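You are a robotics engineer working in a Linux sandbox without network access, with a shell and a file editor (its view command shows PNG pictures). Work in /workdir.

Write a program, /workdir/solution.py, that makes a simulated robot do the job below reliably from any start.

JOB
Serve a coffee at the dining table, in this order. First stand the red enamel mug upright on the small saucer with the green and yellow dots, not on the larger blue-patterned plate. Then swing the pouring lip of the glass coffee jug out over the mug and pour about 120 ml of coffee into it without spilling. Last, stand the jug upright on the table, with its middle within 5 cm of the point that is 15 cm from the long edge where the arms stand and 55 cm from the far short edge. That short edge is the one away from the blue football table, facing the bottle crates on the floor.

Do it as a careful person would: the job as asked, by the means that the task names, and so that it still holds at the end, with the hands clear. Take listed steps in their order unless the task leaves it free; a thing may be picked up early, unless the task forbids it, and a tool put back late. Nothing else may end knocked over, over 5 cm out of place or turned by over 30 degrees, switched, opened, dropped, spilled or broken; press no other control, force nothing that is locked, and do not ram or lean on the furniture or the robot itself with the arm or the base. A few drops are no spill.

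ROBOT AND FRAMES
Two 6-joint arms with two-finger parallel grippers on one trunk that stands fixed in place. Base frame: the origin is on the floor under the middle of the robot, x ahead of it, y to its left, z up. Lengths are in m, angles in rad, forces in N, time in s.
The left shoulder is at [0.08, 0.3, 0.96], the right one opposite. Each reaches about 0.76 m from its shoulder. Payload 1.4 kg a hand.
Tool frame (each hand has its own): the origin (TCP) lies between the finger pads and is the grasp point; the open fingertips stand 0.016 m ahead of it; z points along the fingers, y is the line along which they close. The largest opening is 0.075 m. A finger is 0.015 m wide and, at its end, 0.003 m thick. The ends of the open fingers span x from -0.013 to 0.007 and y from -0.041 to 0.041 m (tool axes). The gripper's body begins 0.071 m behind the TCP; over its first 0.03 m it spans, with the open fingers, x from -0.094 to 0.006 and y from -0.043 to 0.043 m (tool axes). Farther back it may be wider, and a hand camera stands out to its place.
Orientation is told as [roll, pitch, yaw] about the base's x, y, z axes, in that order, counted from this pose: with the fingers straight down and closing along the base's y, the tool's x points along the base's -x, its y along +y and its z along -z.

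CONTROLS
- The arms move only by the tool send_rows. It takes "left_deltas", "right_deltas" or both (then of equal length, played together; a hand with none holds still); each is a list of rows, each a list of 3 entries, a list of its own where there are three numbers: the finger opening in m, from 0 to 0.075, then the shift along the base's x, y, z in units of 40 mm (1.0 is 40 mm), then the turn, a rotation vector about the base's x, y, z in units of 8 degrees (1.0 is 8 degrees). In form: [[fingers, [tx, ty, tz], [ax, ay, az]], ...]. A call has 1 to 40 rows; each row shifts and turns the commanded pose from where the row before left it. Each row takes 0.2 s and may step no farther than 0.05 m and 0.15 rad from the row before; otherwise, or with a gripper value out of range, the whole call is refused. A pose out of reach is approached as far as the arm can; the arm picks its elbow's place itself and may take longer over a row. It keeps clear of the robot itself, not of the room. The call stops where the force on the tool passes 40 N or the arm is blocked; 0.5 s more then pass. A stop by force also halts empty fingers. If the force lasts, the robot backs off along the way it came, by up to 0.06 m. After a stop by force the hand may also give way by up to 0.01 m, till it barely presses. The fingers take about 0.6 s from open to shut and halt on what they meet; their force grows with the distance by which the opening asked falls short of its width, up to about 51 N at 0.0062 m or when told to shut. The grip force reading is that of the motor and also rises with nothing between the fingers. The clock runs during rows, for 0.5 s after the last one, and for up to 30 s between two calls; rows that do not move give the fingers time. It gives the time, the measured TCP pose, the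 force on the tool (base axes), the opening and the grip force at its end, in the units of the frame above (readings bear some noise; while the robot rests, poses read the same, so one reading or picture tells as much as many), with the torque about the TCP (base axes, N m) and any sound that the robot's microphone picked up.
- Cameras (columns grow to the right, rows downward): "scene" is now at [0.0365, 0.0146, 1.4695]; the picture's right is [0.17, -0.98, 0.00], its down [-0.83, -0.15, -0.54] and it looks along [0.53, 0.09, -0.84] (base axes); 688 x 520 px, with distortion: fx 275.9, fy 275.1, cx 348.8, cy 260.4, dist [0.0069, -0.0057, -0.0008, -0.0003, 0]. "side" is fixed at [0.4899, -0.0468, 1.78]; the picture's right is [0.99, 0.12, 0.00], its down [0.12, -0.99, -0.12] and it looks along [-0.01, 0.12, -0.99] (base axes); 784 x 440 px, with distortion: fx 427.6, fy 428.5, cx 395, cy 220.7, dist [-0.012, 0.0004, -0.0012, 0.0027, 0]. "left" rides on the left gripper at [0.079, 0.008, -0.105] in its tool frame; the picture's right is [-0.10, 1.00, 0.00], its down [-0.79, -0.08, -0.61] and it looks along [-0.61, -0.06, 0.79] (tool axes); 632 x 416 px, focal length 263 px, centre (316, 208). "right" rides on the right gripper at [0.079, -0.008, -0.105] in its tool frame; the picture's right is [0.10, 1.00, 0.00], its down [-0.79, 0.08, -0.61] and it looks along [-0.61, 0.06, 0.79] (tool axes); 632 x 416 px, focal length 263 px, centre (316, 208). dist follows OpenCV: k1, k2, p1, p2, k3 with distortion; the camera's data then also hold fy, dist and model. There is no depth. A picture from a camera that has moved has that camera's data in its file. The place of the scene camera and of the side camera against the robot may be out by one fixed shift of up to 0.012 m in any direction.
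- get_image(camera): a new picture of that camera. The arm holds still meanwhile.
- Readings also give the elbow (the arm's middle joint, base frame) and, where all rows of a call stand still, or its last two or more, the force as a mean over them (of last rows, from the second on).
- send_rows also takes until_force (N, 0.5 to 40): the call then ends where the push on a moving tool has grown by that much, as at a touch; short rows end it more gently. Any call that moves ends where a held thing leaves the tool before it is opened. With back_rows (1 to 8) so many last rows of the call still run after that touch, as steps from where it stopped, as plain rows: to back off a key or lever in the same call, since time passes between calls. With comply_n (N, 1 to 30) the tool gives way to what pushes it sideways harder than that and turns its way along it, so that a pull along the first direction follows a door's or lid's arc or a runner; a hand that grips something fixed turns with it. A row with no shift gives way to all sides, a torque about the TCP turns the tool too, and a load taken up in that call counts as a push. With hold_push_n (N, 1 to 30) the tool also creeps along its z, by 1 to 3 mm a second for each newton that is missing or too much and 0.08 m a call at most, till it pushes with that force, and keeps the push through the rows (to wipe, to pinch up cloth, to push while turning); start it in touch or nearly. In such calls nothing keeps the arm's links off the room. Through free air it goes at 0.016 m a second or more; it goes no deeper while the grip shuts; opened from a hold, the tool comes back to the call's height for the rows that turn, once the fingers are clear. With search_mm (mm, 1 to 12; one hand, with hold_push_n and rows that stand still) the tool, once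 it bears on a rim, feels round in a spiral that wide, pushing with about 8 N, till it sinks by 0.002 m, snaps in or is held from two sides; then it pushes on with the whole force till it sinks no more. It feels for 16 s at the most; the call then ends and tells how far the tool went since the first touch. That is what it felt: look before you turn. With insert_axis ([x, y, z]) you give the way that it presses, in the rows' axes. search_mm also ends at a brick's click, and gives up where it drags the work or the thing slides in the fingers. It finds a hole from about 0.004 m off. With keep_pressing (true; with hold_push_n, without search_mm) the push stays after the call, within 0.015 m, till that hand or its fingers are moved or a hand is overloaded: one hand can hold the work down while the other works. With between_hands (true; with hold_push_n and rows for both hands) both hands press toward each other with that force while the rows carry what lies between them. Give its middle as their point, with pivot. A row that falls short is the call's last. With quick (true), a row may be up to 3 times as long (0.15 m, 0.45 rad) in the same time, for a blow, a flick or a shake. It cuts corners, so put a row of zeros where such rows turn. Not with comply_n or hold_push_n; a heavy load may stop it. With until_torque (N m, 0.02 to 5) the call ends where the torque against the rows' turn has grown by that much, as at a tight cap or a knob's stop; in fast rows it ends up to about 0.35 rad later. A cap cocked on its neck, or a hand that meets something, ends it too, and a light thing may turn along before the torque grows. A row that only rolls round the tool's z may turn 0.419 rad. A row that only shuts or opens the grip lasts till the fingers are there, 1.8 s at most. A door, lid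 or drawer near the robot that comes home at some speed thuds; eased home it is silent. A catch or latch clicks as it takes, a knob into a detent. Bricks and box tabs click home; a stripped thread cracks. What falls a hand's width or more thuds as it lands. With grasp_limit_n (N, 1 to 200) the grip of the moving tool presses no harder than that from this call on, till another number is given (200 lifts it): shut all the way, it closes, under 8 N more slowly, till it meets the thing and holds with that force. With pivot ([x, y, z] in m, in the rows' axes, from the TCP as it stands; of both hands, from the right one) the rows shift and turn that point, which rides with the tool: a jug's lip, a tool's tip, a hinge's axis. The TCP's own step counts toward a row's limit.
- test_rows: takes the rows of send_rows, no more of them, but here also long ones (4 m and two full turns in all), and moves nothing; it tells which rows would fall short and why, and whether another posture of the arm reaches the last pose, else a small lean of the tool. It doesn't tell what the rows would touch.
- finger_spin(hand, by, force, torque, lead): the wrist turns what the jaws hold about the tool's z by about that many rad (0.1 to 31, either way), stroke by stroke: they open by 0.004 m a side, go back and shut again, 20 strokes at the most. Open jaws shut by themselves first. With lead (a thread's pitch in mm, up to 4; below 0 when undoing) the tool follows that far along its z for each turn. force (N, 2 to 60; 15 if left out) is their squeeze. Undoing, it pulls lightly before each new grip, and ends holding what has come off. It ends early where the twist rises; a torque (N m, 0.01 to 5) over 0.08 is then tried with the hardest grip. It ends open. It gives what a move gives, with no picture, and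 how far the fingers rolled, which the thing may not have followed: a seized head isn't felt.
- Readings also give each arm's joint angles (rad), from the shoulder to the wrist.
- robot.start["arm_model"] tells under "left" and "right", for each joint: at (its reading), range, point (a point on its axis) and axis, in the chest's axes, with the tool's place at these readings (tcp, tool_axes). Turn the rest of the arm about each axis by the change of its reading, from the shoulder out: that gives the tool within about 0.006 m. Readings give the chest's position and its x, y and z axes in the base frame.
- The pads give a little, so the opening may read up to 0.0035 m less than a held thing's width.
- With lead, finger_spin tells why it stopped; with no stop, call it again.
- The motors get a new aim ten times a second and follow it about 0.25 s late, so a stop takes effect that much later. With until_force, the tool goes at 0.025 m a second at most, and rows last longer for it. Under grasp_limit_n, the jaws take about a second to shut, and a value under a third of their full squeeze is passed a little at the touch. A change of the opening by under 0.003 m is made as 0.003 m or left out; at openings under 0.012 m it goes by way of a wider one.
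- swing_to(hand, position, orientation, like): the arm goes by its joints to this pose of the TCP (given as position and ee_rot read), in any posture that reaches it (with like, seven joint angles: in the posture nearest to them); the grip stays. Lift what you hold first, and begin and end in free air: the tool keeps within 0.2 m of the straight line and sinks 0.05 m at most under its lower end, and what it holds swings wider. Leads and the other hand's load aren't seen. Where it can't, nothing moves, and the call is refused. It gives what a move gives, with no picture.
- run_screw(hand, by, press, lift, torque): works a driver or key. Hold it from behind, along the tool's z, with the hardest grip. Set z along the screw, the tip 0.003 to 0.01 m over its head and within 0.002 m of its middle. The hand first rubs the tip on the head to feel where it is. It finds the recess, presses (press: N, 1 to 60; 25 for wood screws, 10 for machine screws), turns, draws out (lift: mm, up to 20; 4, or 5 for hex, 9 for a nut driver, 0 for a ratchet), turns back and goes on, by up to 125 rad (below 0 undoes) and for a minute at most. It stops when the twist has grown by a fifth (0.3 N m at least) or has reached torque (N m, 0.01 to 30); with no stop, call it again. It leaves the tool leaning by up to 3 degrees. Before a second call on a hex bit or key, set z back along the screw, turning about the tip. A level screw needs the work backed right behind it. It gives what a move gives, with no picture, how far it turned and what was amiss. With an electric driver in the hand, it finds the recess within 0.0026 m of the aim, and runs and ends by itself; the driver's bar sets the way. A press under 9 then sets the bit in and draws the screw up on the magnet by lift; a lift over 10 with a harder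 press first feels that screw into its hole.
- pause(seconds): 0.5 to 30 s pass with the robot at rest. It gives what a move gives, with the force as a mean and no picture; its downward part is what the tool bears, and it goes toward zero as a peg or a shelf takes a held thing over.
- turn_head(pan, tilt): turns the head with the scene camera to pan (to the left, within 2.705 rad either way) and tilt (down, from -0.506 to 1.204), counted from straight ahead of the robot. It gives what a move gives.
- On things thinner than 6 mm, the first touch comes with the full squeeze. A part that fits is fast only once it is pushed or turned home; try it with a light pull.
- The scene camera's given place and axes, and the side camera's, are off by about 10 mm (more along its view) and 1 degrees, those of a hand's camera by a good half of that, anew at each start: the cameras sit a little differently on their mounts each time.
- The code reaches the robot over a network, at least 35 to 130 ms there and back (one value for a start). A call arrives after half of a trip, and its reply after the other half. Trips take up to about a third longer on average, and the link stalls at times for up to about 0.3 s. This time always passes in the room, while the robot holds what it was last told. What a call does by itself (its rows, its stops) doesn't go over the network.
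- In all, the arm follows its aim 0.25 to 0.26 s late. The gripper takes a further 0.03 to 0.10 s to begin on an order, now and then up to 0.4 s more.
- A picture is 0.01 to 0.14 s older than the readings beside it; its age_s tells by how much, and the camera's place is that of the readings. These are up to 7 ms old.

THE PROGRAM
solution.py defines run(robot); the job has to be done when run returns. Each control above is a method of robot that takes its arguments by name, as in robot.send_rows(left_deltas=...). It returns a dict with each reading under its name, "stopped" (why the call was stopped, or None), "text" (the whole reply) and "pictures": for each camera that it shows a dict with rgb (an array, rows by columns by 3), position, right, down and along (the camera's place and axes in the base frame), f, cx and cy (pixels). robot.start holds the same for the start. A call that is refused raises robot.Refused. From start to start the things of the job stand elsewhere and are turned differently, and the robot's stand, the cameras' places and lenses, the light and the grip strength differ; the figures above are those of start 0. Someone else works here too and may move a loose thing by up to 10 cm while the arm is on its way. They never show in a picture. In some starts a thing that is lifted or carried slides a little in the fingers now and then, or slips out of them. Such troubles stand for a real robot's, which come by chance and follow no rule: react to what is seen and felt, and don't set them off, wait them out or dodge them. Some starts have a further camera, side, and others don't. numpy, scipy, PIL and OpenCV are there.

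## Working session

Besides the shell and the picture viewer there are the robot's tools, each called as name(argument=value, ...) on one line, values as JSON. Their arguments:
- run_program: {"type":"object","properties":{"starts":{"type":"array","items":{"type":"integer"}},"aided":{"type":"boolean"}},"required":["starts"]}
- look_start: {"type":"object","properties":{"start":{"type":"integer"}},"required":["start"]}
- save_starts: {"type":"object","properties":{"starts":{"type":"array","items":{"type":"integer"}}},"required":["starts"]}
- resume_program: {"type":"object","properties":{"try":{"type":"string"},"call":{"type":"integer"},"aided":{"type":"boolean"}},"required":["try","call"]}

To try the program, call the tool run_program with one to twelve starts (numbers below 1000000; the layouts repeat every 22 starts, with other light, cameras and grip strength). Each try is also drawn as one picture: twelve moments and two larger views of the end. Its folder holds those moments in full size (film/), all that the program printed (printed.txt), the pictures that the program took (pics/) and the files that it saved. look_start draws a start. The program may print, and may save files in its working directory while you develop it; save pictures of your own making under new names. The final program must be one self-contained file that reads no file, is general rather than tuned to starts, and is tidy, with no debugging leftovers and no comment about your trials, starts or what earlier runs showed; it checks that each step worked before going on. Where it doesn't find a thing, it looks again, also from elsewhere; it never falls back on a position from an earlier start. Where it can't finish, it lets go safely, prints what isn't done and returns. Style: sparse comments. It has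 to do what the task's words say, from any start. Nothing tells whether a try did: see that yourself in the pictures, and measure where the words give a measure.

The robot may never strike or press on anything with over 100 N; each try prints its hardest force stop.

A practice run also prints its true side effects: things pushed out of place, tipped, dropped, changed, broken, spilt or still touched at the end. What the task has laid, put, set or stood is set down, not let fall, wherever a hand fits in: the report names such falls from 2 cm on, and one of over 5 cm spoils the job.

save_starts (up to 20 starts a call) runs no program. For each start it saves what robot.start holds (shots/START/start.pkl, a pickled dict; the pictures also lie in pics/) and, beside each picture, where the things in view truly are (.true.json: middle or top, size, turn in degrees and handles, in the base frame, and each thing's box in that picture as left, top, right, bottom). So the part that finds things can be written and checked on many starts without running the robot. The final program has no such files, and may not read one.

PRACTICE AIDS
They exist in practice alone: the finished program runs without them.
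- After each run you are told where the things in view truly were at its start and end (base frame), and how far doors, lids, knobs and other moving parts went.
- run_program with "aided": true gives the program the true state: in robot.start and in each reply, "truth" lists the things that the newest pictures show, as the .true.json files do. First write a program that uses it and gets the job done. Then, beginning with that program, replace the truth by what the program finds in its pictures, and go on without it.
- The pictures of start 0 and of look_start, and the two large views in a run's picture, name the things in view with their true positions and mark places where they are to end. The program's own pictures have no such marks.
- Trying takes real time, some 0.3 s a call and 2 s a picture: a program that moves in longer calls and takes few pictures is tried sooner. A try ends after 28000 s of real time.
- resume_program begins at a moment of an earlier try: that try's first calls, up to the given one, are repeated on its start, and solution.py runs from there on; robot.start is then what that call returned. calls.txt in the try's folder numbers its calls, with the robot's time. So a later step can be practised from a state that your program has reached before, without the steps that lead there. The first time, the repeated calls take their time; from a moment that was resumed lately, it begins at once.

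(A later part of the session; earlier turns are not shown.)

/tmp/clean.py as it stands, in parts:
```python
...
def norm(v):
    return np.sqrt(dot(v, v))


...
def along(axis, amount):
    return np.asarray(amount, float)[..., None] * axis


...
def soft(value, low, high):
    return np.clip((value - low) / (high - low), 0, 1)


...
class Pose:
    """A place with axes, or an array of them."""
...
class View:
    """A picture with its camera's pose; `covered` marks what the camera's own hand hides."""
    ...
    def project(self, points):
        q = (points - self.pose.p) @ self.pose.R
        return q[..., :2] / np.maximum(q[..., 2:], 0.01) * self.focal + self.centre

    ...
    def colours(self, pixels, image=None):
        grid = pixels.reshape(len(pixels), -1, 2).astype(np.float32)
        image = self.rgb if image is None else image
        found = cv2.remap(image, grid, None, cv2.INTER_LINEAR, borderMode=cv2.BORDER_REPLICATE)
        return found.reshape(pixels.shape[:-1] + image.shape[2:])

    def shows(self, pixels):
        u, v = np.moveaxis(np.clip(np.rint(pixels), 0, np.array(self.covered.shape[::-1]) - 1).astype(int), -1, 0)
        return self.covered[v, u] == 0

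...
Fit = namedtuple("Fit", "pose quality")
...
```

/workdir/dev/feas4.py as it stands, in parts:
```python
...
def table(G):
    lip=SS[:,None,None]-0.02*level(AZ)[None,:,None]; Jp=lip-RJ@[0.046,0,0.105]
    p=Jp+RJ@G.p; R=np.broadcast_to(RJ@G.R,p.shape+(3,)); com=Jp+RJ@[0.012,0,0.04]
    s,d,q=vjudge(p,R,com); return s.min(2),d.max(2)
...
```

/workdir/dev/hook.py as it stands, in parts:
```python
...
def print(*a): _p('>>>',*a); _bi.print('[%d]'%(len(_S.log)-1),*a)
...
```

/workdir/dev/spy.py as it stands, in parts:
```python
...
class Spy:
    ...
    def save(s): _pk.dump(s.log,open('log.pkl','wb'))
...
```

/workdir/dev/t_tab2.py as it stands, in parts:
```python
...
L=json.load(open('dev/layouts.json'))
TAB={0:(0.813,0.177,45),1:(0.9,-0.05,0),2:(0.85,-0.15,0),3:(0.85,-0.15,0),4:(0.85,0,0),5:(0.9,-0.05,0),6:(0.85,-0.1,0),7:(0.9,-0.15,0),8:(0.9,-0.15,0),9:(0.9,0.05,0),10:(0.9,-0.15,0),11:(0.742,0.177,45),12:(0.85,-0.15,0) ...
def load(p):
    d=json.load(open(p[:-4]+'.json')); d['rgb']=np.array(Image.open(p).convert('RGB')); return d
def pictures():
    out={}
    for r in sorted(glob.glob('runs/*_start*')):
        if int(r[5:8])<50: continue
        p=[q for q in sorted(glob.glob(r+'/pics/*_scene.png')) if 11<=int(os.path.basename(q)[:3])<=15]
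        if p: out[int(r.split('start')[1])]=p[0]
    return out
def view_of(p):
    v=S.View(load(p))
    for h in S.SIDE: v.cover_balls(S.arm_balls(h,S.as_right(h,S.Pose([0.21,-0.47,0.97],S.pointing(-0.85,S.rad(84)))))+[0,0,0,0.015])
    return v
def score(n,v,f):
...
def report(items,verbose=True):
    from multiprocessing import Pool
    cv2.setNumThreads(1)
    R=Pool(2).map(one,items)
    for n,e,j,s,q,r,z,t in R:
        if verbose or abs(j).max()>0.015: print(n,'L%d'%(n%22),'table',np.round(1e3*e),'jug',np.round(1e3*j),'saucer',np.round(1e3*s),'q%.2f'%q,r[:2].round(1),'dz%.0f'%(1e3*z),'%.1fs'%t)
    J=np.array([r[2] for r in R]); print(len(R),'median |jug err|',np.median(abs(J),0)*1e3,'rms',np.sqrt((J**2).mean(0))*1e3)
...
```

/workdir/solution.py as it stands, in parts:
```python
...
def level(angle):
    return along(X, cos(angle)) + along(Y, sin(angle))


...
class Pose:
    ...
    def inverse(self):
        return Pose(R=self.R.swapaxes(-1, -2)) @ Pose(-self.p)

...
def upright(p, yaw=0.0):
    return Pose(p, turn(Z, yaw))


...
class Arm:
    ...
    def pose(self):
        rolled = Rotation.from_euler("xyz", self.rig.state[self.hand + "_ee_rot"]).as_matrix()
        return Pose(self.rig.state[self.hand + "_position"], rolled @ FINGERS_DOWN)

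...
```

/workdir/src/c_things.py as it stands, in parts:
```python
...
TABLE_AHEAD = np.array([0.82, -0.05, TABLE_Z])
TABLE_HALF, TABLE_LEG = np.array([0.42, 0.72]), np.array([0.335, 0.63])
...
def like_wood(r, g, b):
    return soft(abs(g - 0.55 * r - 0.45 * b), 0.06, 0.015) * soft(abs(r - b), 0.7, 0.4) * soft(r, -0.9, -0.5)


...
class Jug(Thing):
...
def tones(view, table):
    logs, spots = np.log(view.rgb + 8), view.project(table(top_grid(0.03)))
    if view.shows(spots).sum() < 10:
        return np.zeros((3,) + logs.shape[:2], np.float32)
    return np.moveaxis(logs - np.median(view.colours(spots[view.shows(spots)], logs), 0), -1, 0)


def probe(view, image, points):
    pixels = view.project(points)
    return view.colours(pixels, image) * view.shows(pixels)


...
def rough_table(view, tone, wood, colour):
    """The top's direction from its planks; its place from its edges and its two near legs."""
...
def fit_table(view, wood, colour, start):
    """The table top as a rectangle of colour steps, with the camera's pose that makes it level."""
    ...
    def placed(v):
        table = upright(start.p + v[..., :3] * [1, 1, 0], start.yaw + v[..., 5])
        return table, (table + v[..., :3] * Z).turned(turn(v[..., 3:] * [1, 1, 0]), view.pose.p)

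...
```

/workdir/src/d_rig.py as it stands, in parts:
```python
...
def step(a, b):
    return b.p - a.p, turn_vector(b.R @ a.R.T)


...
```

```bash
cd /workdir && sed -n 120,205p src/c_things.py; grep -n "find_table" src/*.py
```

```text
def top_grid(pitch):
    x, y = (np.arange(pitch - half, half, pitch) for half in TABLE_HALF)
    return np.stack(np.broadcast_arrays(x[:, None], y, 0.0), -1).reshape(-1, 3)


def tones(view, table):
    logs, spots = np.log(view.rgb + 8), view.project(table(top_grid(0.03)))
    if view.shows(spots).sum() < 10:
        return np.zeros((3,) + logs.shape[:2], np.float32)
    return np.moveaxis(logs - np.median(view.colours(spots[view.shows(spots)], logs), 0), -1, 0)


def probe(view, image, points):
    pixels = view.project(points)
    return view.colours(pixels, image) * view.shows(pixels)


def step_strength(inner, outer):
    """How plainly wood gives way to something else, at each of several distances from an edge."""
    return soft(norm(inner - outer), 0.2, 1.2).min(0)


def rough_table(view, tone, wood, colour):
    """The top's direction from its planks; its place from its edges and its two near legs."""
    r, g, b = tone
    cells = np.stack(np.broadcast_arrays(*np.ogrid[-0.7:0.7:0.005, -1.3:1.3:0.005], 0.0), -1)
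    middle = cells[70:210, 160:360] + TABLE_AHEAD
    slope = np.gradient(view.colours(view.project(middle), g))
    doubled = (slope[0] + 1j * slope[1]) ** 2 * cv2.erode(probe(view, wood, middle), np.ones((3, 3)))
    frame = upright(TABLE_AHEAD, np.angle((doubled / (abs(doubled) + 0.001)).sum()) / 2)

    pixels = view.project(frame(cells))
    flat, woody, shown = view.colours(pixels, colour), view.colours(pixels, wood), view.shows(pixels)
    score, half = 0, np.rint(TABLE_HALF / 0.005).astype(int)
    for axis, sign in ((0, -1), (0, 1), (1, -1), (1, 1)):
        inner, outer = (np.array([np.roll(flat, s * sign * k, axis) for k in (1, 2, 4)]) for s in (1, -1))
        edge = step_strength(inner, outer) * np.roll(woody, 4 * sign, axis) * np.roll(shown, -4 * sign, axis)
        length, play = np.ones((2, 2), int)
        length[axis], play[1 - axis] = 2 * half[1 - axis], 7
        side = cv2.blur(cv2.dilate(edge, np.ones(play[::-1])), length.tolist(), borderType=cv2.BORDER_CONSTANT)
        score = score + np.roll(side, -sign * half[axis], axis)
    dark = soft(g, -0.2, -0.9) * soft(r - b, -0.4, -0.2)
    legs = sum(probe(view, dark, frame(cells - depth * Z)) for depth in (0.4, 0.52, 0.64)) / 3
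    legs -= np.maximum(np.roll(legs, 30, 1), np.roll(legs, -30, 1))
    for sign in (-1, 1):
        score += 0.5 * np.roll(legs.clip(0), np.rint(TABLE_LEG * [1, sign] / 0.005).astype(int), (0, 1))
    inside = (abs(cells[..., :2]) < [0.28, 0.58]).all(-1)
    return frame @ Pose(cells[inside][score[inside].argmax()])


def fit_table(view, wood, colour, start):
    """The table top as a rectangle of colour steps, with the camera's pose that makes it level."""
    corners = np.r_[TABLE_HALF, 0] * [[-1, -1, 0], [1, -1, 0], [1, 1, 0], [-1, 1, 0], [-1, -1, 0]]
    edge, onward = np.hstack([line(a, b, 50) for a, b in zip(corners, corners[1:])])

    def placed(v):
        table = upright(start.p + v[..., :3] * [1, 1, 0], start.yaw + v[..., 5])
        return table, (table + v[..., :3] * Z).turned(turn(v[..., 3:] * [1, 1, 0]), view.pose.p)

    spread, dice = np.array([0.03, 0.03, 0.012, 0.012, 0.012, 0.025]), np.random.default_rng(0)
    best = spread * dice.normal(size=(40, 6))
    for blur in np.geomspace(0.012, 0.001, 16):
        tries = dice.multivariate_normal(best.mean(0), 1.6 * np.cov(best.T), 240)
        offsets = np.multiply.outer(np.outer([1, -1], blur + np.array([0.003, 0.009, 0.017])), np.cross(Z, onward))
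        pixels = view.project(placed(tries)[1][:, None]((edge + offsets)[:, :, None]))
        seen = view.shows(pixels).all((0, 1)) * view.colours(pixels[0, -1], wood)
        steps = np.array([[view.colours(line_of_pixels, colour) for line_of_pixels in side] for side in pixels])
        merit = (step_strength(*steps) * seen).mean(-1)
        best = tries[np.argsort(0.003 * norm(tries / spread) ** 2 - merit)[:40]]
    table, seen = placed(best.mean(0))
    return Fit(table, np.median(merit)), table @ seen.inverse @ view.pose


def find_table(view):
    """The best of several fits along the table's length, where it is least certain. It levels the camera's pose."""
    r, g, b = tone = tones(view, Pose(TABLE_AHEAD))
    wood = cv2.blur(like_wood(r, g, b), (5, 5))
    colour = cv2.medianBlur(np.dstack([(g - 0.55 * r - 0.45 * b) / 0.05, g / 0.2, (r - b) / 0.25]), 3)
    starts = rough_table(view, tone, wood, colour) @ Pose(along(Y, [-0.1, -0.05, 0, 0.05, 0.1]))
    fit, view.pose = max((fit_table(view, wood, colour, start) for start in starts), key=lambda found: found[0].quality)
    return fit


def candidates(view, table, thing, count=3):
    """The places on the table whose colours are most like the thing's."""
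    places, colours = table(top_grid(0.01)), tones(view, table)
src/c_things.py:193:def find_table(view):
src/f_job.py:66:            fit = find_table(view)
```

```bash
cd /workdir && python - <<'E'
import re
p='src/c_things.py'; s=open(p).read()
s=s.replace("""    table, seen = placed(best.mean(0))
    return Fit(table, np.median(merit)), table @ seen.inverse @ view.pose
""","""    table, seen = placed(best.mean(0))
    camera_strain = 0.003 * norm((best.mean(0) / spread)[2:5]) ** 2
    return Fit(table, np.median(merit) - camera_strain), table @ seen.inverse @ view.pose
""")
open(p,'w').write(s)
E
./mk; cat > dev/t_tab3.py <<'E'
from t_tab2 import *
def allfits(a):
    n,p=a; v=view_of(p); st=v.pose
    r,g,b=tone=S.tones(v,S.Pose(S.TABLE_AHEAD))
    wood=cv2.blur(S.like_wood(r,g,b),(5,5))
    colour=cv2.medianBlur(np.dstack([(g-0.55*r-0.45*b)/0.05,g/0.2,(r-b)/0.25]),3)
    starts=S.rough_table(v,tone,wood,colour)@S.Pose(S.along(S.Y,[-0.1,-0.05,0,0.05,0.1]))
    fits=[S.fit_table(v,wood,colour,s) for s in starts]
    k=int(np.argmax([f[0].quality for f in fits])); out=[]
    for i in (2,k):
        v.pose=fits[i][1]; out.append((fits[i][0].quality,score(n,v,fits[i][0])[1][0]))
    return n,k,out
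if __name__=='__main__':
    from multiprocessing import Pool
    cv2.setNumThreads(1)
    P=pictures(); items=[(n,p) for n,p in sorted(P.items()) if 208<=n<=273 or (n%11==0 and n<208)]
    R=Pool(2).map(allfits,items,1)
    for n,k,((q0,e0),(q1,e1)) in R:
        if max(S.norm(e0),S.norm(e1))>0.015 or min(q0,q1)<0.36: print(n,'L%d'%(n%22),k,'old q%.3f'%q0,np.round(1e3*e0),'new q%.3f'%q1,np.round(1e3*e1))
    for i in (0,1):
        E=np.array([S.norm(r[2][i][1]) for r in R]); print(len(E),np.percentile(E*1e3,[50,90,97,100]))
E
cd /workdir && time OMP_NUM_THREADS=1 PYTHONPATH=dev timeout 560 python dev/t_tab3.py; sed -n 52,85p src/f_job.py
```

```text
    def begin(self):
        """Clear the view, and find each hand's camera on the way."""
        for arm in self.rig.arms:
            if not arm.lens:
                pictures = [self.rig.picture(arm.hand)]
                arm.move(arm.aim + 0.08 * Z)
                pictures.append(self.rig.picture(arm.hand))
                arm.move(parked(arm))
                arm.calibrate([*pictures, self.rig.picture(arm.hand)])
        best = NO_FIT
        for pan in (0, -0.2, 0.2, -0.4, 0.4):
            view = self.rig.look(pan)
            stated = view.pose
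            fit = find_table(view)
            if fit.quality > best.quality:
                best, self.pan, mount = fit, pan, stated.inverse @ view.pose
            if best.quality > 0.33:
                break
        if best.quality < 0.2:
            raise Trouble("the table's edges are not to be seen")
        self.table, self.rig.head_mount = best.pose, mount

    def spot(self, view, thing, lenience):
        """The thing in a view of the whole table, or None."""
        guesses = [fit.pose for fit in candidates(view, self.table, thing)]
        recalled = [on_table(pose) for pose in (thing.pose, thing is self.saucer and self.mug.pose) if pose]
        fit = best_of([fit_near(view, thing.body, guess, FROM_ABOVE) for guess in guesses + recalled])
        if fit.quality < thing.plain and thing is self.mug and guesses:
            fit = best_of([fit, mug_askew(view, guesses[0].p)])
        if fit.quality < thing.plain - lenience:
            return None
        pose = with_handle(view, thing, fit.pose)
        return pose if thing is self.mug and pose.tilt > rad(12) else on_table(pose)
Traceback (most recent call last):
  File "/workdir/dev/t_tab3.py", line 1, in <module>
    from t_tab2 import *
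  File "/workdir/dev/t_tab2.py", line 1, in <module>
    import sys,json,glob,os,pickle,numpy as np,cv2,time
ModuleNotFoundError: No module named 'cv2'

real	0m0.125s
user	0m0.102s
sys	0m0.019s
```

```bash
cd /workdir && echo $PYTHONPATH; time OMP_NUM_THREADS=1 timeout 560 python dev/t_tab3.py
```

```text
22 L0 0 old q0.395 [-2.  6.] new q0.404 [ 1. 51.]
33 L11 0 old q0.344 [-1. -2.] new q0.346 [-0. 23.]
66 L0 1 old q0.383 [-2.  9.] new q0.385 [-1. 18.]
209 L11 2 old q0.256 [  -0. -358.] new q0.256 [  -0. -358.]
210 L12 4 old q0.434 [-5. -2.] new q0.441 [   8. -115.]
211 L13 4 old q0.365 [8. 3.] new q0.406 [  17. -123.]
214 L16 4 old q0.400 [-4. -5.] new q0.405 [  12. -116.]
219 L21 3 old q0.445 [-18.   8.] new q0.446 [-4.  2.]
222 L2 4 old q0.431 [-4. -2.] new q0.442 [   7. -118.]
229 L9 1 old q0.462 [11.  6.] new q0.463 [16.  8.]
230 L10 0 old q0.439 [17. -7.] new q0.444 [17.  3.]
236 L16 1 old q0.400 [12. -7.] new q0.400 [15. -4.]
238 L18 4 old q0.431 [-4. -3.] new q0.437 [   9. -117.]
242 L0 3 old q0.418 [ 1. 21.] new q0.424 [-0.  5.]
262 L20 3 old q0.428 [-29.  32.] new q0.429 [-29.  31.]
264 L0 4 old q0.409 [ 1. 47.] new q0.419 [-7.  8.]
266 L2 4 old q0.421 [ 0. -0.] new q0.448 [   7. -117.]
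271 L7 2 old q0.422 [15.  2.] new q0.422 [15.  2.]
84 [  6.364  14.367  32.379 358.154]
84 [  7.064  36.577 117.516 358.154]
real	3m6.272s
user	5m41.031s
sys	0m23.759s
```

```bash
cd /workdir && cp solution.py /tmp/multi.py && cp src/c_things.py /tmp/c_things_multi.py && cp old/src14/*.py src/ && ./mk && cmp solution.py runs/122_start264/solution.py && echo restored
cat > dev/t_tab4.py <<'E'
import sys,importlib.util
sp=importlib.util.spec_from_file_location('solution','/tmp/multi.py'); m=importlib.util.module_from_spec(sp); sys.modules['solution']=m; sp.loader.exec_module(m)
from t_tab2 import *
def allfits(a):
    n,p=a; v=view_of(p); st=v.pose
    r,g,b=tone=S.tones(v,S.Pose(S.TABLE_AHEAD))
    wood=cv2.blur(S.like_wood(r,g,b),(5,5))
    colour=cv2.medianBlur(np.dstack([(g-0.55*r-0.45*b)/0.05,g/0.2,(r-b)/0.25]),3)
    starts=S.rough_table(v,tone,wood,colour)@S.Pose(S.along(S.Y,[-0.1,-0.05,0,0.05,0.1]))
    fits=[S.fit_table(v,wood,colour,s) for s in starts]
    v.pose=fits[2][1]; e=score(n,v,fits[2][0])[1][0]
    k=n%22; T=S.upright([*TAB[k][:2],S.TABLE_Z],S.rad(TAB[k][2]))
    t=L[str(k)]['coffee jug']; c=np.array([*t['centre'][:2],S.TABLE_Z])+0.0275*S.level(S.rad(t['yaw']+90))
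    seen=fits[2][0].pose(T.inverse(c)+np.r_[e,0]); local=fits[2][1].inverse(seen); out=[]
    for f,cam in fits:
        q=cam(local); q=cam.p+(q-cam.p)*(S.TABLE_Z-cam.p[2])/(q[2]-cam.p[2])
        out.append(dict(q=f.quality,table=f.pose,cam=cam,e=(f.pose.inverse(q)-T.inverse(c))[:2]))
    return n,p,out
if __name__=='__main__':
    from multiprocessing import Pool
    cv2.setNumThreads(1)
    P=pictures(); items=[(n,p) for n,p in sorted(P.items()) if n>=110 or n%11==0]
    print(len(items),flush=True)
    pickle.dump(Pool(2).map(allfits,items,1),open('/tmp/tab4.pkl','wb'))
E
time OMP_NUM_THREADS=1 timeout 570 python dev/t_tab4.py; grep -n "^TABLE" solution.py
```

```text
restored
185
456:TABLE_Z = 0.76
457:TABLE_AHEAD = np.array([0.82, -0.05, TABLE_Z])
458:TABLE_HALF, TABLE_LEG = np.array([0.42, 0.72]), np.array([0.335, 0.63])
real	6m40.003s
user	12m8.743s
sys	0m56.057s
```

```bash
cd /workdir && cat > dev/t_tab5.py <<'E'
import sys,importlib.util
sp=importlib.util.spec_from_file_location('solution','/tmp/multi.py'); m=importlib.util.module_from_spec(sp); sys.modules['solution']=m; sp.loader.exec_module(m)
from t_tab2 import *
R=pickle.load(open('/tmp/tab4.pkl','rb'))
ys=np.arange(-0.2,0.2001,0.005)
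for n,p,out in R:
    v=view_of(p); r,g,b=S.tones(v,S.Pose(S.TABLE_AHEAD))
    dark=S.soft(g,-0.2,-0.9)*S.soft(r-b,-0.4,-0.2)
    for o in out:
        v.pose=o['cam']; prof=[]; shown=[]
        for sign in (-1,1):
            pts=np.array([[[-S.TABLE_LEG[0],sign*S.TABLE_LEG[1]+y,-d] for y in ys] for d in (0.4,0.52,0.64)])
            px=v.project(o['table'](pts)); prof.append((v.colours(px,dark)*v.shows(px)).mean(0)); shown.append(v.shows(px).mean(0))
        o['prof']=np.array(prof); o['shown']=np.array(shown)
pickle.dump(R,open('/tmp/tab5.pkl','wb'))
for n,p,out in R:
    E=[S.norm(o['e']) for o in out]; k=int(np.argmax([o['q'] for o in out]))
    if E[2]>0.02 or E[k]>0.02:
        print(n,'L%d'%(n%22),' | '.join('%.3f %4.0f legs %.2f %.2f'%(o['q'],1e3*o['e'][1],*(o['prof'][:,37:44].mean(1))) for o in out))
E
time OMP_NUM_THREADS=1 python dev/t_tab5.py
```

```text
22 L0 0.404   50 legs 1.00 0.00 | 0.404   49 legs 1.00 0.00 | 0.395    6 legs 1.00 0.00 | 0.394    5 legs 1.00 0.00 | 0.274   -4 legs 1.00 0.00
33 L11 0.346   22 legs 1.00 0.00 | 0.340   -1 legs 1.00 0.00 | 0.344   -2 legs 1.00 0.00 | 0.217  -45 legs 1.00 0.00 | 0.225 -162 legs 0.01 0.00
134 L2 0.420   -0 legs 1.00 0.91 | 0.422   -1 legs 1.00 0.91 | 0.423   -3 legs 1.00 0.91 | 0.266  -86 legs 0.51 0.01 | 0.452 -117 legs 0.03 0.00
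144 L12 0.410   -4 legs 1.00 0.97 | 0.414   -7 legs 1.00 0.96 | 0.412   -9 legs 1.00 0.96 | 0.422  -12 legs 1.00 0.97 | 0.427 -121 legs 0.00 0.00
148 L16 0.392    0 legs 1.00 0.95 | 0.435   -0 legs 1.00 0.96 | 0.434   -3 legs 1.00 0.96 | 0.279  -91 legs 0.71 0.00 | 0.437 -117 legs 0.02 0.00
153 L21 0.461   12 legs 1.00 0.98 | 0.463    8 legs 1.00 0.98 | 0.464    6 legs 1.00 0.98 | 0.462    5 legs 1.00 0.98 | 0.455    4 legs 1.00 0.98
156 L2 0.444   -0 legs 1.00 0.93 | 0.446   -1 legs 1.00 0.93 | 0.266  -79 legs 1.00 0.00 | 0.440 -116 legs 0.05 0.00 | 0.438 -118 legs 0.05 0.00
167 L13 0.412    8 legs 1.00 0.91 | 0.415    5 legs 1.00 0.91 | 0.417    4 legs 1.00 0.91 | 0.267  -84 legs 0.31 0.00 | 0.431 -117 legs 0.05 0.00
172 L18 0.396   -4 legs 1.00 0.91 | 0.403   -4 legs 1.00 0.90 | 0.403   -6 legs 1.00 0.90 | 0.308 -113 legs 0.00 0.00 | 0.432 -121 legs 0.02 0.00
174 L20 0.353    4 legs 1.00 0.92 | 0.355    1 legs 1.00 0.93 | 0.361   -3 legs 1.00 0.96 | 0.265  -62 legs 0.78 0.68 | 0.372 -168 legs 0.00 0.00
183 L7 0.394    6 legs 1.00 0.89 | 0.404    3 legs 1.00 0.89 | 0.402    5 legs 1.00 0.87 | 0.335 -100 legs 0.00 0.00 | 0.431 -113 legs 0.00 0.00
188 L12 0.421    3 legs 1.00 0.96 | 0.430    1 legs 1.00 0.96 | 0.433   -0 legs 1.00 0.96 | 0.255  -46 legs 1.00 0.78 | 0.444 -117 legs 0.04 0.00
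194 L18 0.420   -1 legs 1.00 0.94 | 0.434   -3 legs 1.00 0.95 | 0.434   -5 legs 1.00 0.95 | 0.267  -77 legs 0.88 0.29 | 0.440 -118 legs 0.02 0.00
209 L11 0.233 -215 legs 0.00 0.00 | 0.228 -330 legs 0.00 0.00 | 0.256 -358 legs 0.00 0.00 | 0.256 -358 legs 0.00 0.00 | 0.255 -359 legs 0.00 0.00
210 L12 0.343   69 legs 0.61 0.44 | 0.430   -2 legs 1.00 0.95 | 0.434   -2 legs 1.00 0.95 | 0.430   -3 legs 1.00 0.95 | 0.441 -116 legs 0.01 0.00
211 L13 0.388   12 legs 1.00 0.80 | 0.403    8 legs 1.00 0.82 | 0.365    3 legs 1.00 0.82 | 0.391    1 legs 1.00 0.83 | 0.406 -117 legs 0.08 0.00
214 L16 0.229   56 legs 0.62 0.89 | 0.392   -2 legs 1.00 0.89 | 0.400   -5 legs 1.00 0.90 | 0.402   -7 legs 1.00 0.90 | 0.405 -116 legs 0.06 0.00
222 L2 0.430    2 legs 1.00 0.95 | 0.430    0 legs 1.00 0.95 | 0.431   -2 legs 1.00 0.96 | 0.344 -113 legs 0.00 0.00 | 0.442 -118 legs 0.01 0.00
238 L18 0.429   -1 legs 1.00 0.97 | 0.431   -2 legs 1.00 0.97 | 0.431   -3 legs 1.00 0.97 | 0.273  -98 legs 0.11 0.00 | 0.437 -116 legs 0.02 0.00
242 L0 0.378   78 legs 1.00 0.00 | 0.416   27 legs 1.00 0.00 | 0.418   21 legs 1.00 0.00 | 0.424    6 legs 1.00 0.00 | 0.406    5 legs 1.00 0.00
262 L20 0.417   46 legs 1.00 0.88 | 0.418   32 legs 1.00 0.92 | 0.428   32 legs 1.00 0.92 | 0.429   31 legs 1.00 0.92 | 0.287  -58 legs 0.40 0.06
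264 L0 0.401   53 legs 1.00 0.00 | 0.404   51 legs 1.00 0.00 | 0.409   47 legs 1.00 0.00 | 0.383    5 legs 1.00 0.00 | 0.419    3 legs 1.00 0.00
266 L2 0.255   39 legs 0.99 0.98 | 0.417   -1 legs 1.00 0.92 | 0.421   -0 legs 1.00 0.91 | 0.418   -8 legs 1.00 0.95 | 0.448 -117 legs 0.08 0.00
382411 L7 0.404   -5 legs 1.00 0.90 | 0.388   -7 legs 1.00 0.89 | 0.387   -8 legs 1.00 0.89 | 0.416 -119 legs 0.00 0.00 | 0.407 -121 legs 0.00 0.00
716014 L2 0.425    4 legs 1.00 0.96 | 0.426    2 legs 1.00 0.97 | 0.425   -1 legs 1.00 0.95 | 0.263  -63 legs 1.00 0.45 | 0.453 -117 legs 0.04 0.00
real	0m6.097s
user	0m6.111s
sys	0m0.474s
```

```bash
cd /workdir && cat > dev/t_tab6.py <<'E'
import sys,importlib.util
sp=importlib.util.spec_from_file_location('solution','/tmp/multi.py'); m=importlib.util.module_from_spec(sp); sys.modules['solution']=m; sp.loader.exec_module(m)
from t_tab2 import *
R=pickle.load(open('/tmp/tab5.pkl','rb'))
def bar(p): return ''.join(' .:*#'[int(min(4,max(0,x*4.99)))] for x in p)
if __name__=='__main__':
  for n,p,out in R:
    if n in (22,33,242,264,262,66,266,253):
        for o in out[::2]: print('%4d %.3f %4.0f %4.0f|%s|%s|'%(n,o['q'],*(1e3*o['e']),bar(o['prof'][0][14:67]),bar(o['prof'][1][14:67])), S.step(S.View(load(p)).pose,o['cam'])[1].round(3)[:2], round(o['cam'].p[2]-S.View(load(p)).pose.p[2],3))
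E
python dev/t_tab6.py
```

```text
  22 0.404    1   50|##############################################*:..   |                                                     | [-0.016 -0.007] 0.023
  22 0.395   -2    6|:**############################################:.    |                                                     | [0.009 0.004] 0.012
  22 0.274   -2   -4|...::**##########################################:.  |                                                     | [0.018 0.004] 0.005
  33 0.346   -0   22|#############################################**:.    |                                                     | [-0.015 -0.015] 0.019
  33 0.344   -1   -2|###############################################*:.   |                                                     | [ 0.006 -0.004] 0.018
  33 0.225    0 -162|##############**.                                    |                                                     | [-0.005 -0.014] 0.012
  66 0.359   -1   40|############################################*::.     |                                                     | [-0.016 -0.007] 0.026
  66 0.383   -2    9|##############################################*:..   |                                                     | [0.005 0.   ] 0.018
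  66 0.297   -3  -97|###########################:.                        |                                                     | [ 0.006 -0.005] 0.011
 242 0.378    3   78|*###############################################**.. |                                                     | [-0.021 -0.016] 0.013
 242 0.418    1   21|###########################################*:.       |                                                     | [0.001 0.007] 0.007
 242 0.406   -1    5|:*###########################################*:.     |                                                     | [0.014 0.009] -0.0
 253 0.359   -1   24|##############################################**:.   |                                                     | [-0.018  0.007] 0.012
 253 0.362   -2    5|################################################*:.  |                                                     | [-0.004  0.01 ] 0.006
 253 0.301   -1   -4|...::*###########################################**:.|                                                     | [0.007 0.007] -0.004
 262 0.417  -20   46|  .::::****:::::*############################:       |            .*#############************:             | [-0.006  0.007] 0.006
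 262 0.428  -29   32|  .:::*****::::*###########################.         |             .*#############*************:           | [0.008 0.002] 0.007
 262 0.287  -30  -58|#########################*                           |##########*************.                             | [ 0.006 -0.002] 0.003
 264 0.401    1   53|*##############################################*:..  |                                                     | [-0.026  0.006] 0.005
 264 0.409    1   47|##############################################*:.    |                                                     | [-0.024  0.011] 0.011
 264 0.419   -2    3|.::*###########################################*:.   |                                                     | [0.002 0.023] 0.001
 266 0.255    1   39|        .:************#########################:     |                      :#############*************:   | [-0.001  0.002] 0.01
 266 0.421    0   -0|    :*************#######################*.          |              *#############*************:           | [ 0.008 -0.001] 0.006
 266 0.448    6 -117|#######################.                             |*************.                                       | [ 0.007 -0.005] -0.008
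```

```bash
cd /workdir && cat > /tmp/ov.py <<'E'
sys_path=__import__('sys').path.insert(0,'/workdir/dev')
from t_tab6 import *
ims=[]
for n,p,out in R:
    if n in (22,264,262,266):
        v=view_of(p); im=np.array(Image.open(p).convert('RGB')).copy()
        for o,c in ((out[0],(255,0,0)),(out[4],(0,255,0))):
            v.pose=o['cam']; cs=np.r_[S.TABLE_HALF,0]*[[-1,-1,0],[1,-1,0],[1,1,0],[-1,1,0],[-1,-1,0]]
            for a,b in zip(cs,cs[1:]):
                px=v.project(o['table'](np.linspace(a,b,40)))
                for q in px:
                    if np.isfinite(q).all(): cv2.circle(im,tuple(int(round(x)) for x in q[:2]),1,c,-1)
        cv2.putText(im,str(n),(5,20),0,0.7,(255,255,0),2); ims.append(im)
Image.fromarray(np.vstack([np.hstack(ims[:2]),np.hstack(ims[2:])])).save('/tmp/ov.png')
E
python /tmp/ov.py
```

```text
(no output)
```

View /tmp/ov.png

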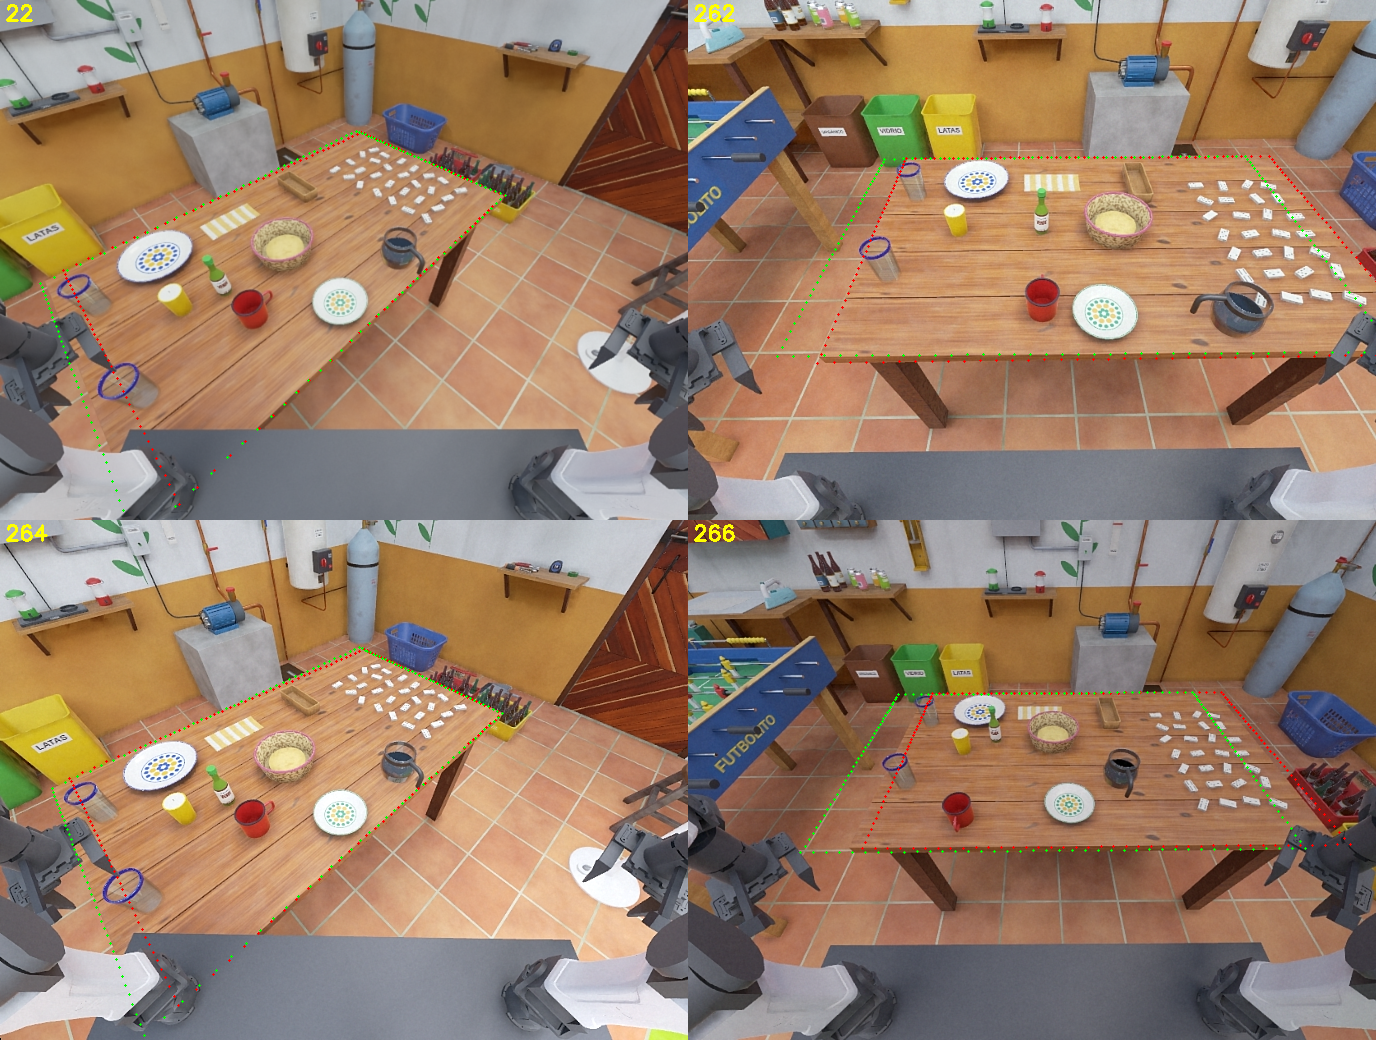

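```bash
cd /workdir && cat > dev/t_tab7.py <<'E'
from t_tab6 import *
rows=[]
for n,p,out in R:
    st=S.View(load(p)).pose
    for o in out:
        r=S.step(st,o['cam'])[1]; o['strain']=(r[0]**2+r[1]**2+(o['cam'].p[2]-st.p[2])**2)/0.012**2
        o['legs']=o['prof'][:,40].mean()
def rep(name,pick):
    E=np.array([S.norm(pick(out)['e']) for n,p,out in R])*1e3
    print('%-22s'%name,np.percentile(E,[50,90,97]).round(1),[(R[i][0],int(E[i])) for i in np.argsort(-E)[:7]])
rep('old',lambda out:out[2])
for u in (0.1,0.2):
    for w in (0,0.002,0.004,0.006,0.01):
        rep('u%.2f w%.3f'%(u,w),lambda out:max(out,key=lambda o:o['q']-w*o['strain']+u*o['legs']))
for w in (0.002,0.004,0.006):
    rep('3 starts w%.3f'%(w),lambda out:max(out[::2],key=lambda o:o['q']-w*o['strain']+0.2*o['legs']))
pick=lambda out:max(out,key=lambda o:o['q']-0.004*o['strain']+0.2*o['legs'])
Q=np.array([(n,pick(out)['q'],pick(out)['strain'],pick(out)['legs'],out[2]['q']) for n,p,out in R]); print(Q[np.argsort(Q[:,1]-0.004*Q[:,2]+0.2*Q[:,3])[:14]])
print('worst wrong', sorted([(round(o['q']-0.004*o['strain']+0.2*o['legs'],3),n,int(1e3*o['e'][1])) for n,p,out in R for o in out if abs(o['e'][1])>0.04])[::-1][:25])
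E
python dev/t_tab7.py
```

```text
old                    [ 6.8 14.9 20.6] [(209, 358), (156, 79), (153, 48), (264, 47), (262, 42), (242, 21), (219, 19)]
u0.10 w0.000           [ 6.9 14.9 18.3] [(209, 358), (22, 49), (153, 48), (262, 42), (33, 21), (219, 19), (230, 17)]
u0.10 w0.002           [ 6.7 14.7 17.3] [(209, 358), (22, 49), (153, 48), (262, 42), (219, 19), (230, 17), (168, 17)]
u0.10 w0.004           [ 6.7 14.5 17.1] [(209, 358), (153, 48), (262, 42), (219, 19), (230, 17), (168, 17), (207, 17)]
u0.10 w0.006           [ 7.  14.7 17.3] [(209, 358), (153, 48), (262, 42), (219, 20), (181, 19), (230, 17), (168, 17)]
u0.10 w0.010           [ 7.1 14.9 20.4] [(209, 358), (153, 48), (262, 42), (175, 22), (242, 21), (219, 20), (181, 19)]
u0.20 w0.000           [ 7.  14.9 18.9] [(209, 358), (22, 49), (153, 48), (262, 42), (33, 21), (219, 19), (230, 18)]
u0.20 w0.002           [ 6.9 14.8 17.3] [(209, 358), (22, 49), (153, 48), (262, 42), (219, 19), (230, 17), (168, 17)]
u0.20 w0.004           [ 6.9 14.7 17.1] [(209, 358), (153, 48), (262, 42), (219, 19), (230, 17), (168, 17), (207, 17)]
u0.20 w0.006           [ 7.1 14.7 17.1] [(209, 358), (153, 48), (262, 42), (219, 20), (230, 17), (168, 17), (207, 17)]
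u0.20 w0.010           [ 7.1 14.9 20.4] [(209, 358), (153, 48), (262, 42), (175, 22), (242, 21), (219, 20), (181, 19)]
3 starts w0.002        [ 6.7 15.1 18.7] [(209, 358), (22, 49), (153, 48), (262, 42), (242, 21), (219, 19), (230, 17)]
3 starts w0.004        [ 6.7 14.9 17.4] [(209, 358), (153, 48), (262, 42), (242, 21), (219, 19), (230, 17), (211, 17)]
3 starts w0.006        [ 6.7 14.9 17.4] [(209, 358), (153, 48), (262, 42), (242, 21), (219, 19), (230, 17), (211, 17)]
[[   209.         0.256      0.154      0.         0.256]
 [    33.         0.344      2.784      0.5        0.344]
 [    55.         0.382      1.141      0.341      0.372]
 [   121.         0.371      5.735      0.5        0.371]
 [   231.         0.37       4.034      0.5        0.37 ]
 [   165.         0.362      1.834      0.5        0.362]
 [    11.         0.369      1.672      0.5        0.369]
 [   253.         0.37       1.554      0.5        0.362]
 [   173.         0.369      3.549      0.543      0.368]
 [   129.         0.341      4.63       0.728      0.307]
 [604813.         0.381      3.067      0.5        0.378]
 [    77.         0.382      2.994      0.5        0.382]
 [   187.         0.377      1.642      0.5        0.377]
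 [   151.         0.35       3.714      0.682      0.329]]
worst wrong [(np.float64(0.596), 262, 45), (np.float64(0.487), 264, 47), (np.float64(0.485), 264, 50), (np.float64(0.482), 264, 52), (np.float64(0.481), 22, 49), (np.float64(0.48), 22, 49), (np.float64(0.479), 215, 45), (np.float64(0.459), 157, -40), (np.float64(0.456), 119, -71), (np.float64(0.455), 242, 78), (np.float64(0.455), 158, -54), (np.float64(0.453), 716014, -116), (np.float64(0.452), 200, -115), (np.float64(0.451), 134, -117), (np.float64(0.447), 266, -116), (np.float64(0.447), 241, -71), (np.float64(0.447), 201, -55), (np.float64(0.447), 131, -81), (np.float64(0.445), 160009, -110), (np.float64(0.443), 225, -43), (np.float64(0.441), 222, -117), (np.float64(0.441), 194, -118), (np.float64(0.44), 188, -117), (np.float64(0.439), 135, -115), (np.float64(0.438), 244, -44)]
```

```bash
cd /workdir && cat >> dev/t_tab7.py <<'E'
print()
sc=lambda o:o['q']-0.004*o['strain']-0.2*(1-o['prof'][:,40].max())
pick=lambda out:max(out,key=sc)
rep('max leg',pick)
Q=np.array([(n,sc(pick(out)),pick(out)['q'],pick(out)['strain'],pick(out)['prof'][:,40].max(),out[2]['q']) for n,p,out in R]); print(Q[np.argsort(Q[:,1])[:12]])
print(sorted([(float(round(sc(o),3)),float(round(sc(pick(out)),3)),n,int(1e3*o['e'][1])) for n,p,out in R for o in out if abs(o['e'][1])>0.035])[::-1][:22])
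E
python dev/t_tab7.py | tail -15; grep -il "moved\|shifted" runs/*_start153/printed.txt runs/*_start262/printed.txt; ls runs/122_start264; cat runs/121_start262/printed.txt | head
```

```text
max leg                [ 6.7 14.5 17.3] [(209, 358), (153, 48), (262, 42), (181, 19), (219, 19), (230, 17), (168, 17)]
[[209.      0.055   0.256   0.154   0.      0.256]
 [151.      0.274   0.35    3.714   0.698   0.329]
 [129.      0.28    0.341   4.63    0.789   0.307]
 [195.      0.301   0.368   4.782   0.762   0.32 ]
 [173.      0.305   0.369   3.549   0.752   0.368]
 [ 55.      0.314   0.382   1.141   0.683   0.372]
 [ 33.      0.333   0.344   2.784   1.      0.344]
 [119.      0.333   0.407   7.604   0.785   0.347]
 [121.      0.348   0.371   5.735   1.      0.371]
 [231.      0.354   0.37    4.034   1.      0.37 ]
 [261.      0.354   0.382   0.471   0.868   0.382]
 [165.      0.355   0.362   1.834   1.      0.362]]
[(0.413, 0.425, 262, 45), (0.387, 0.405, 264, 47), (0.385, 0.405, 264, 50), (0.382, 0.405, 264, 52), (0.381, 0.388, 22, 49), (0.38, 0.388, 22, 49), (0.355, 0.417, 242, 78), (0.347, 0.41, 131, -81), (0.331, 0.374, 66, 39), (0.304, 0.445, 120, -84), (0.302, 0.409, 133, -63), (0.294, 0.418, 160, -72), (0.292, 0.333, 119, -71), (0.29, 0.484, 158, -54), (0.283, 0.419, 215, 45), (0.281, 0.455, 223, -70), (0.281, 0.431, 232, -77), (0.28, 0.466, 157, -40), (0.278, 0.426, 241, -71), (0.275, 0.427, 148, -91), (0.275, 0.422, 132, -47), (0.275, 0.416, 201, -55)]
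calls.txt
film
film.png
pics
printed.txt
solution.py
```

```bash
cd /workdir && cp /tmp/c_things_multi.py src/c_things.py && python - <<'E'
p='src/c_things.py'; s=open(p).read()
def sub(a,b):
    global s
    assert s.count(a)==1,a
    s=s.replace(a,b)
sub('''def rough_table(view, tone, wood, colour):
    """The top's direction from its planks; its place from its edges and its two near legs."""
    r, g, b = tone
''','''def leg_under(view, dark, table, points):
    return sum(probe(view, dark, table(points - depth * Z)) for depth in (0.4, 0.52, 0.64)) / 3


def rough_table(view, green, wood, colour, dark):
    """The top's direction from its planks; its place from its edges and its two near legs."""
''')
sub("np.gradient(view.colours(view.project(middle), g))","np.gradient(view.colours(view.project(middle), green))")
sub('''    dark = soft(g, -0.2, -0.9) * soft(r - b, -0.4, -0.2)
    legs = sum(probe(view, dark, frame(cells - depth * Z)) for depth in (0.4, 0.52, 0.64)) / 3
''','''    legs = leg_under(view, dark, frame, cells)
''')
sub("def fit_table(view, wood, colour, start):","def fit_table(view, wood, colour, dark, start):")
sub('''    camera_strain = 0.003 * norm((best.mean(0) / spread)[2:5]) ** 2
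    return Fit(table, np.median(merit) - camera_strain), table @ seen.inverse @ view.pose
''','''    camera_strain = norm((best.mean(0) / spread)[2:5]) ** 2
    no_leg = soft(leg_under(view, dark, seen, np.r_[TABLE_LEG, 0] * [[-1, -1, 0], [-1, 1, 0]]).max(), 0.6, 0)
    return Fit(table, np.median(merit) - 0.007 * camera_strain - 0.2 * no_leg), table @ seen.inverse @ view.pose
''')
sub('''    r, g, b = tone = tones(view, Pose(TABLE_AHEAD))
    wood = cv2.blur(like_wood(r, g, b), (5, 5))
''','''    r, g, b = tones(view, Pose(TABLE_AHEAD))
    wood, dark = cv2.blur(like_wood(r, g, b), (5, 5)), soft(g, -0.2, -0.9) * soft(r - b, -0.4, -0.2)
''')
sub('''    starts = rough_table(view, tone, wood, colour) @ Pose(along(Y, [-0.1, -0.05, 0, 0.05, 0.1]))
    fit, view.pose = max((fit_table(view, wood, colour, start) for start in starts), key=lambda found: found[0].quality)
''','''    starts = rough_table(view, g, wood, colour, dark) @ Pose(along(Y, [-0.1, -0.05, 0, 0.05, 0.1]))
    fits = [fit_table(view, wood, colour, dark, start) for start in starts]
    fit, view.pose = max(fits, key=lambda found: found[0].quality)
''')
open(p,'w').write(s)
p='src/f_job.py'; s=open(p).read()
sub("if best.quality > 0.33:","if best.quality > 0.32:")
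open(p,'w').write(s)
E
./mk; awk 'length>120' solution.py; grep -n -A3 "^def soft" solution.py; cat > dev/t_tab8.py <<'E'
from t_tab2 import *
P=pictures()
items=[(n,P[n]) for n in (22,33,55,119,129,134,151,156,174,209,211,242,264,266)]
items+=[(209,p) for p in sorted(glob.glob(os.path.dirname(P[209])+'/*_scene.png'))[1:4]]
print([os.path.basename(p) for n,p in items[-3:]],P[209])
report(items)
E
time OMP_NUM_THREADS=1 python dev/t_tab8.py
```

```text
73:def soft(value, low, high):
74-    return np.clip((value - low) / (high - low), 0, 1)
75-
76-
['013_scene.png', '015_scene.png', '017_scene.png'] runs/099_start209/pics/013_scene.png
22 L0 table [  6. -15.] jug [-2.  6.] saucer [1. 6.] q0.39 [0.5 0.3] dz12 3.7s
33 L11 table [11.  7.] jug [-1. -2.] saucer [-0. -5.] q0.33 [ 0.4 -0.3] dz18 3.3s
55 L11 table [-21.   6.] jug [-0.  7.] saucer [-3.  9.] q0.38 [0.7 0.3] dz-0 3.6s
119 L9 table [-37.  -1.] jug [15.  2.] saucer [17. -0.] q0.38 [0.2 1.6] dz-19 3.3s
129 L19 table [-23. -11.] jug [11. -1.] saucer [7. 1.] q0.32 [-0.8 -0.6] dz18 3.0s
134 L2 table [11. 10.] jug [-5. -3.] saucer [-4. -4.] q0.42 [ 0.1 -0. ] dz6 3.2s
151 L19 table [-38.  -1.] jug [ 9. -3.] saucer [ 6. -1.] q0.33 [-0.8 -0.2] dz18 3.3s
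156 L2 table [10.  5.] jug [ 1. -0.] saucer [ 2. -1.] q0.43 [-0.3 -0.2] dz24 2.8s
174 L20 table [-22.   3.] jug [ 3. -3.] saucer [-2. -1.] q0.36 [0.3 0.1] dz-8 3.5s
209 L11 table [ -2. 357.] jug [  -0. -358.] saucer [  -1. -362.] q0.06 [-0.2 -0.2] dz-2 3.2s
211 L13 table [-17.   7.] jug [14.  6.] saucer [6. 9.] q0.40 [0.4 0.5] dz12 3.1s
242 L0 table [ 1. -2.] jug [-0.  5.] saucer [-3.  8.] q0.42 [0.7 0.5] dz1 3.5s
264 L0 table [  4. -15.] jug [-7.  8.] saucer [-2. -0.] q0.40 [0.1 1.3] dz1 3.4s
266 L2 table [ 1. -8.] jug [ 0. -0.] saucer [ 2. -1.] q0.42 [ 0.4 -0.1] dz6 3.4s
209 L11 table [ -2. 357.] jug [  -0. -358.] saucer [  -1. -362.] q0.06 [-0.2 -0.2] dz-2 3.4s
209 L11 table [ -6. 352.] jug [  -0. -356.] saucer [  -1. -358.] q0.04 [-0.3 -0.1] dz0 3.5s
209 L11 table [  2. -15.] jug [-0.  7.] saucer [-4.  9.] q0.35 [-0.5  0. ] dz7 3.7s
17 median |jug err| [0.919 5.224] rms [  6.586 150.262]
real	0m34.119s
user	1m0.826s
sys	0m3.932s
```

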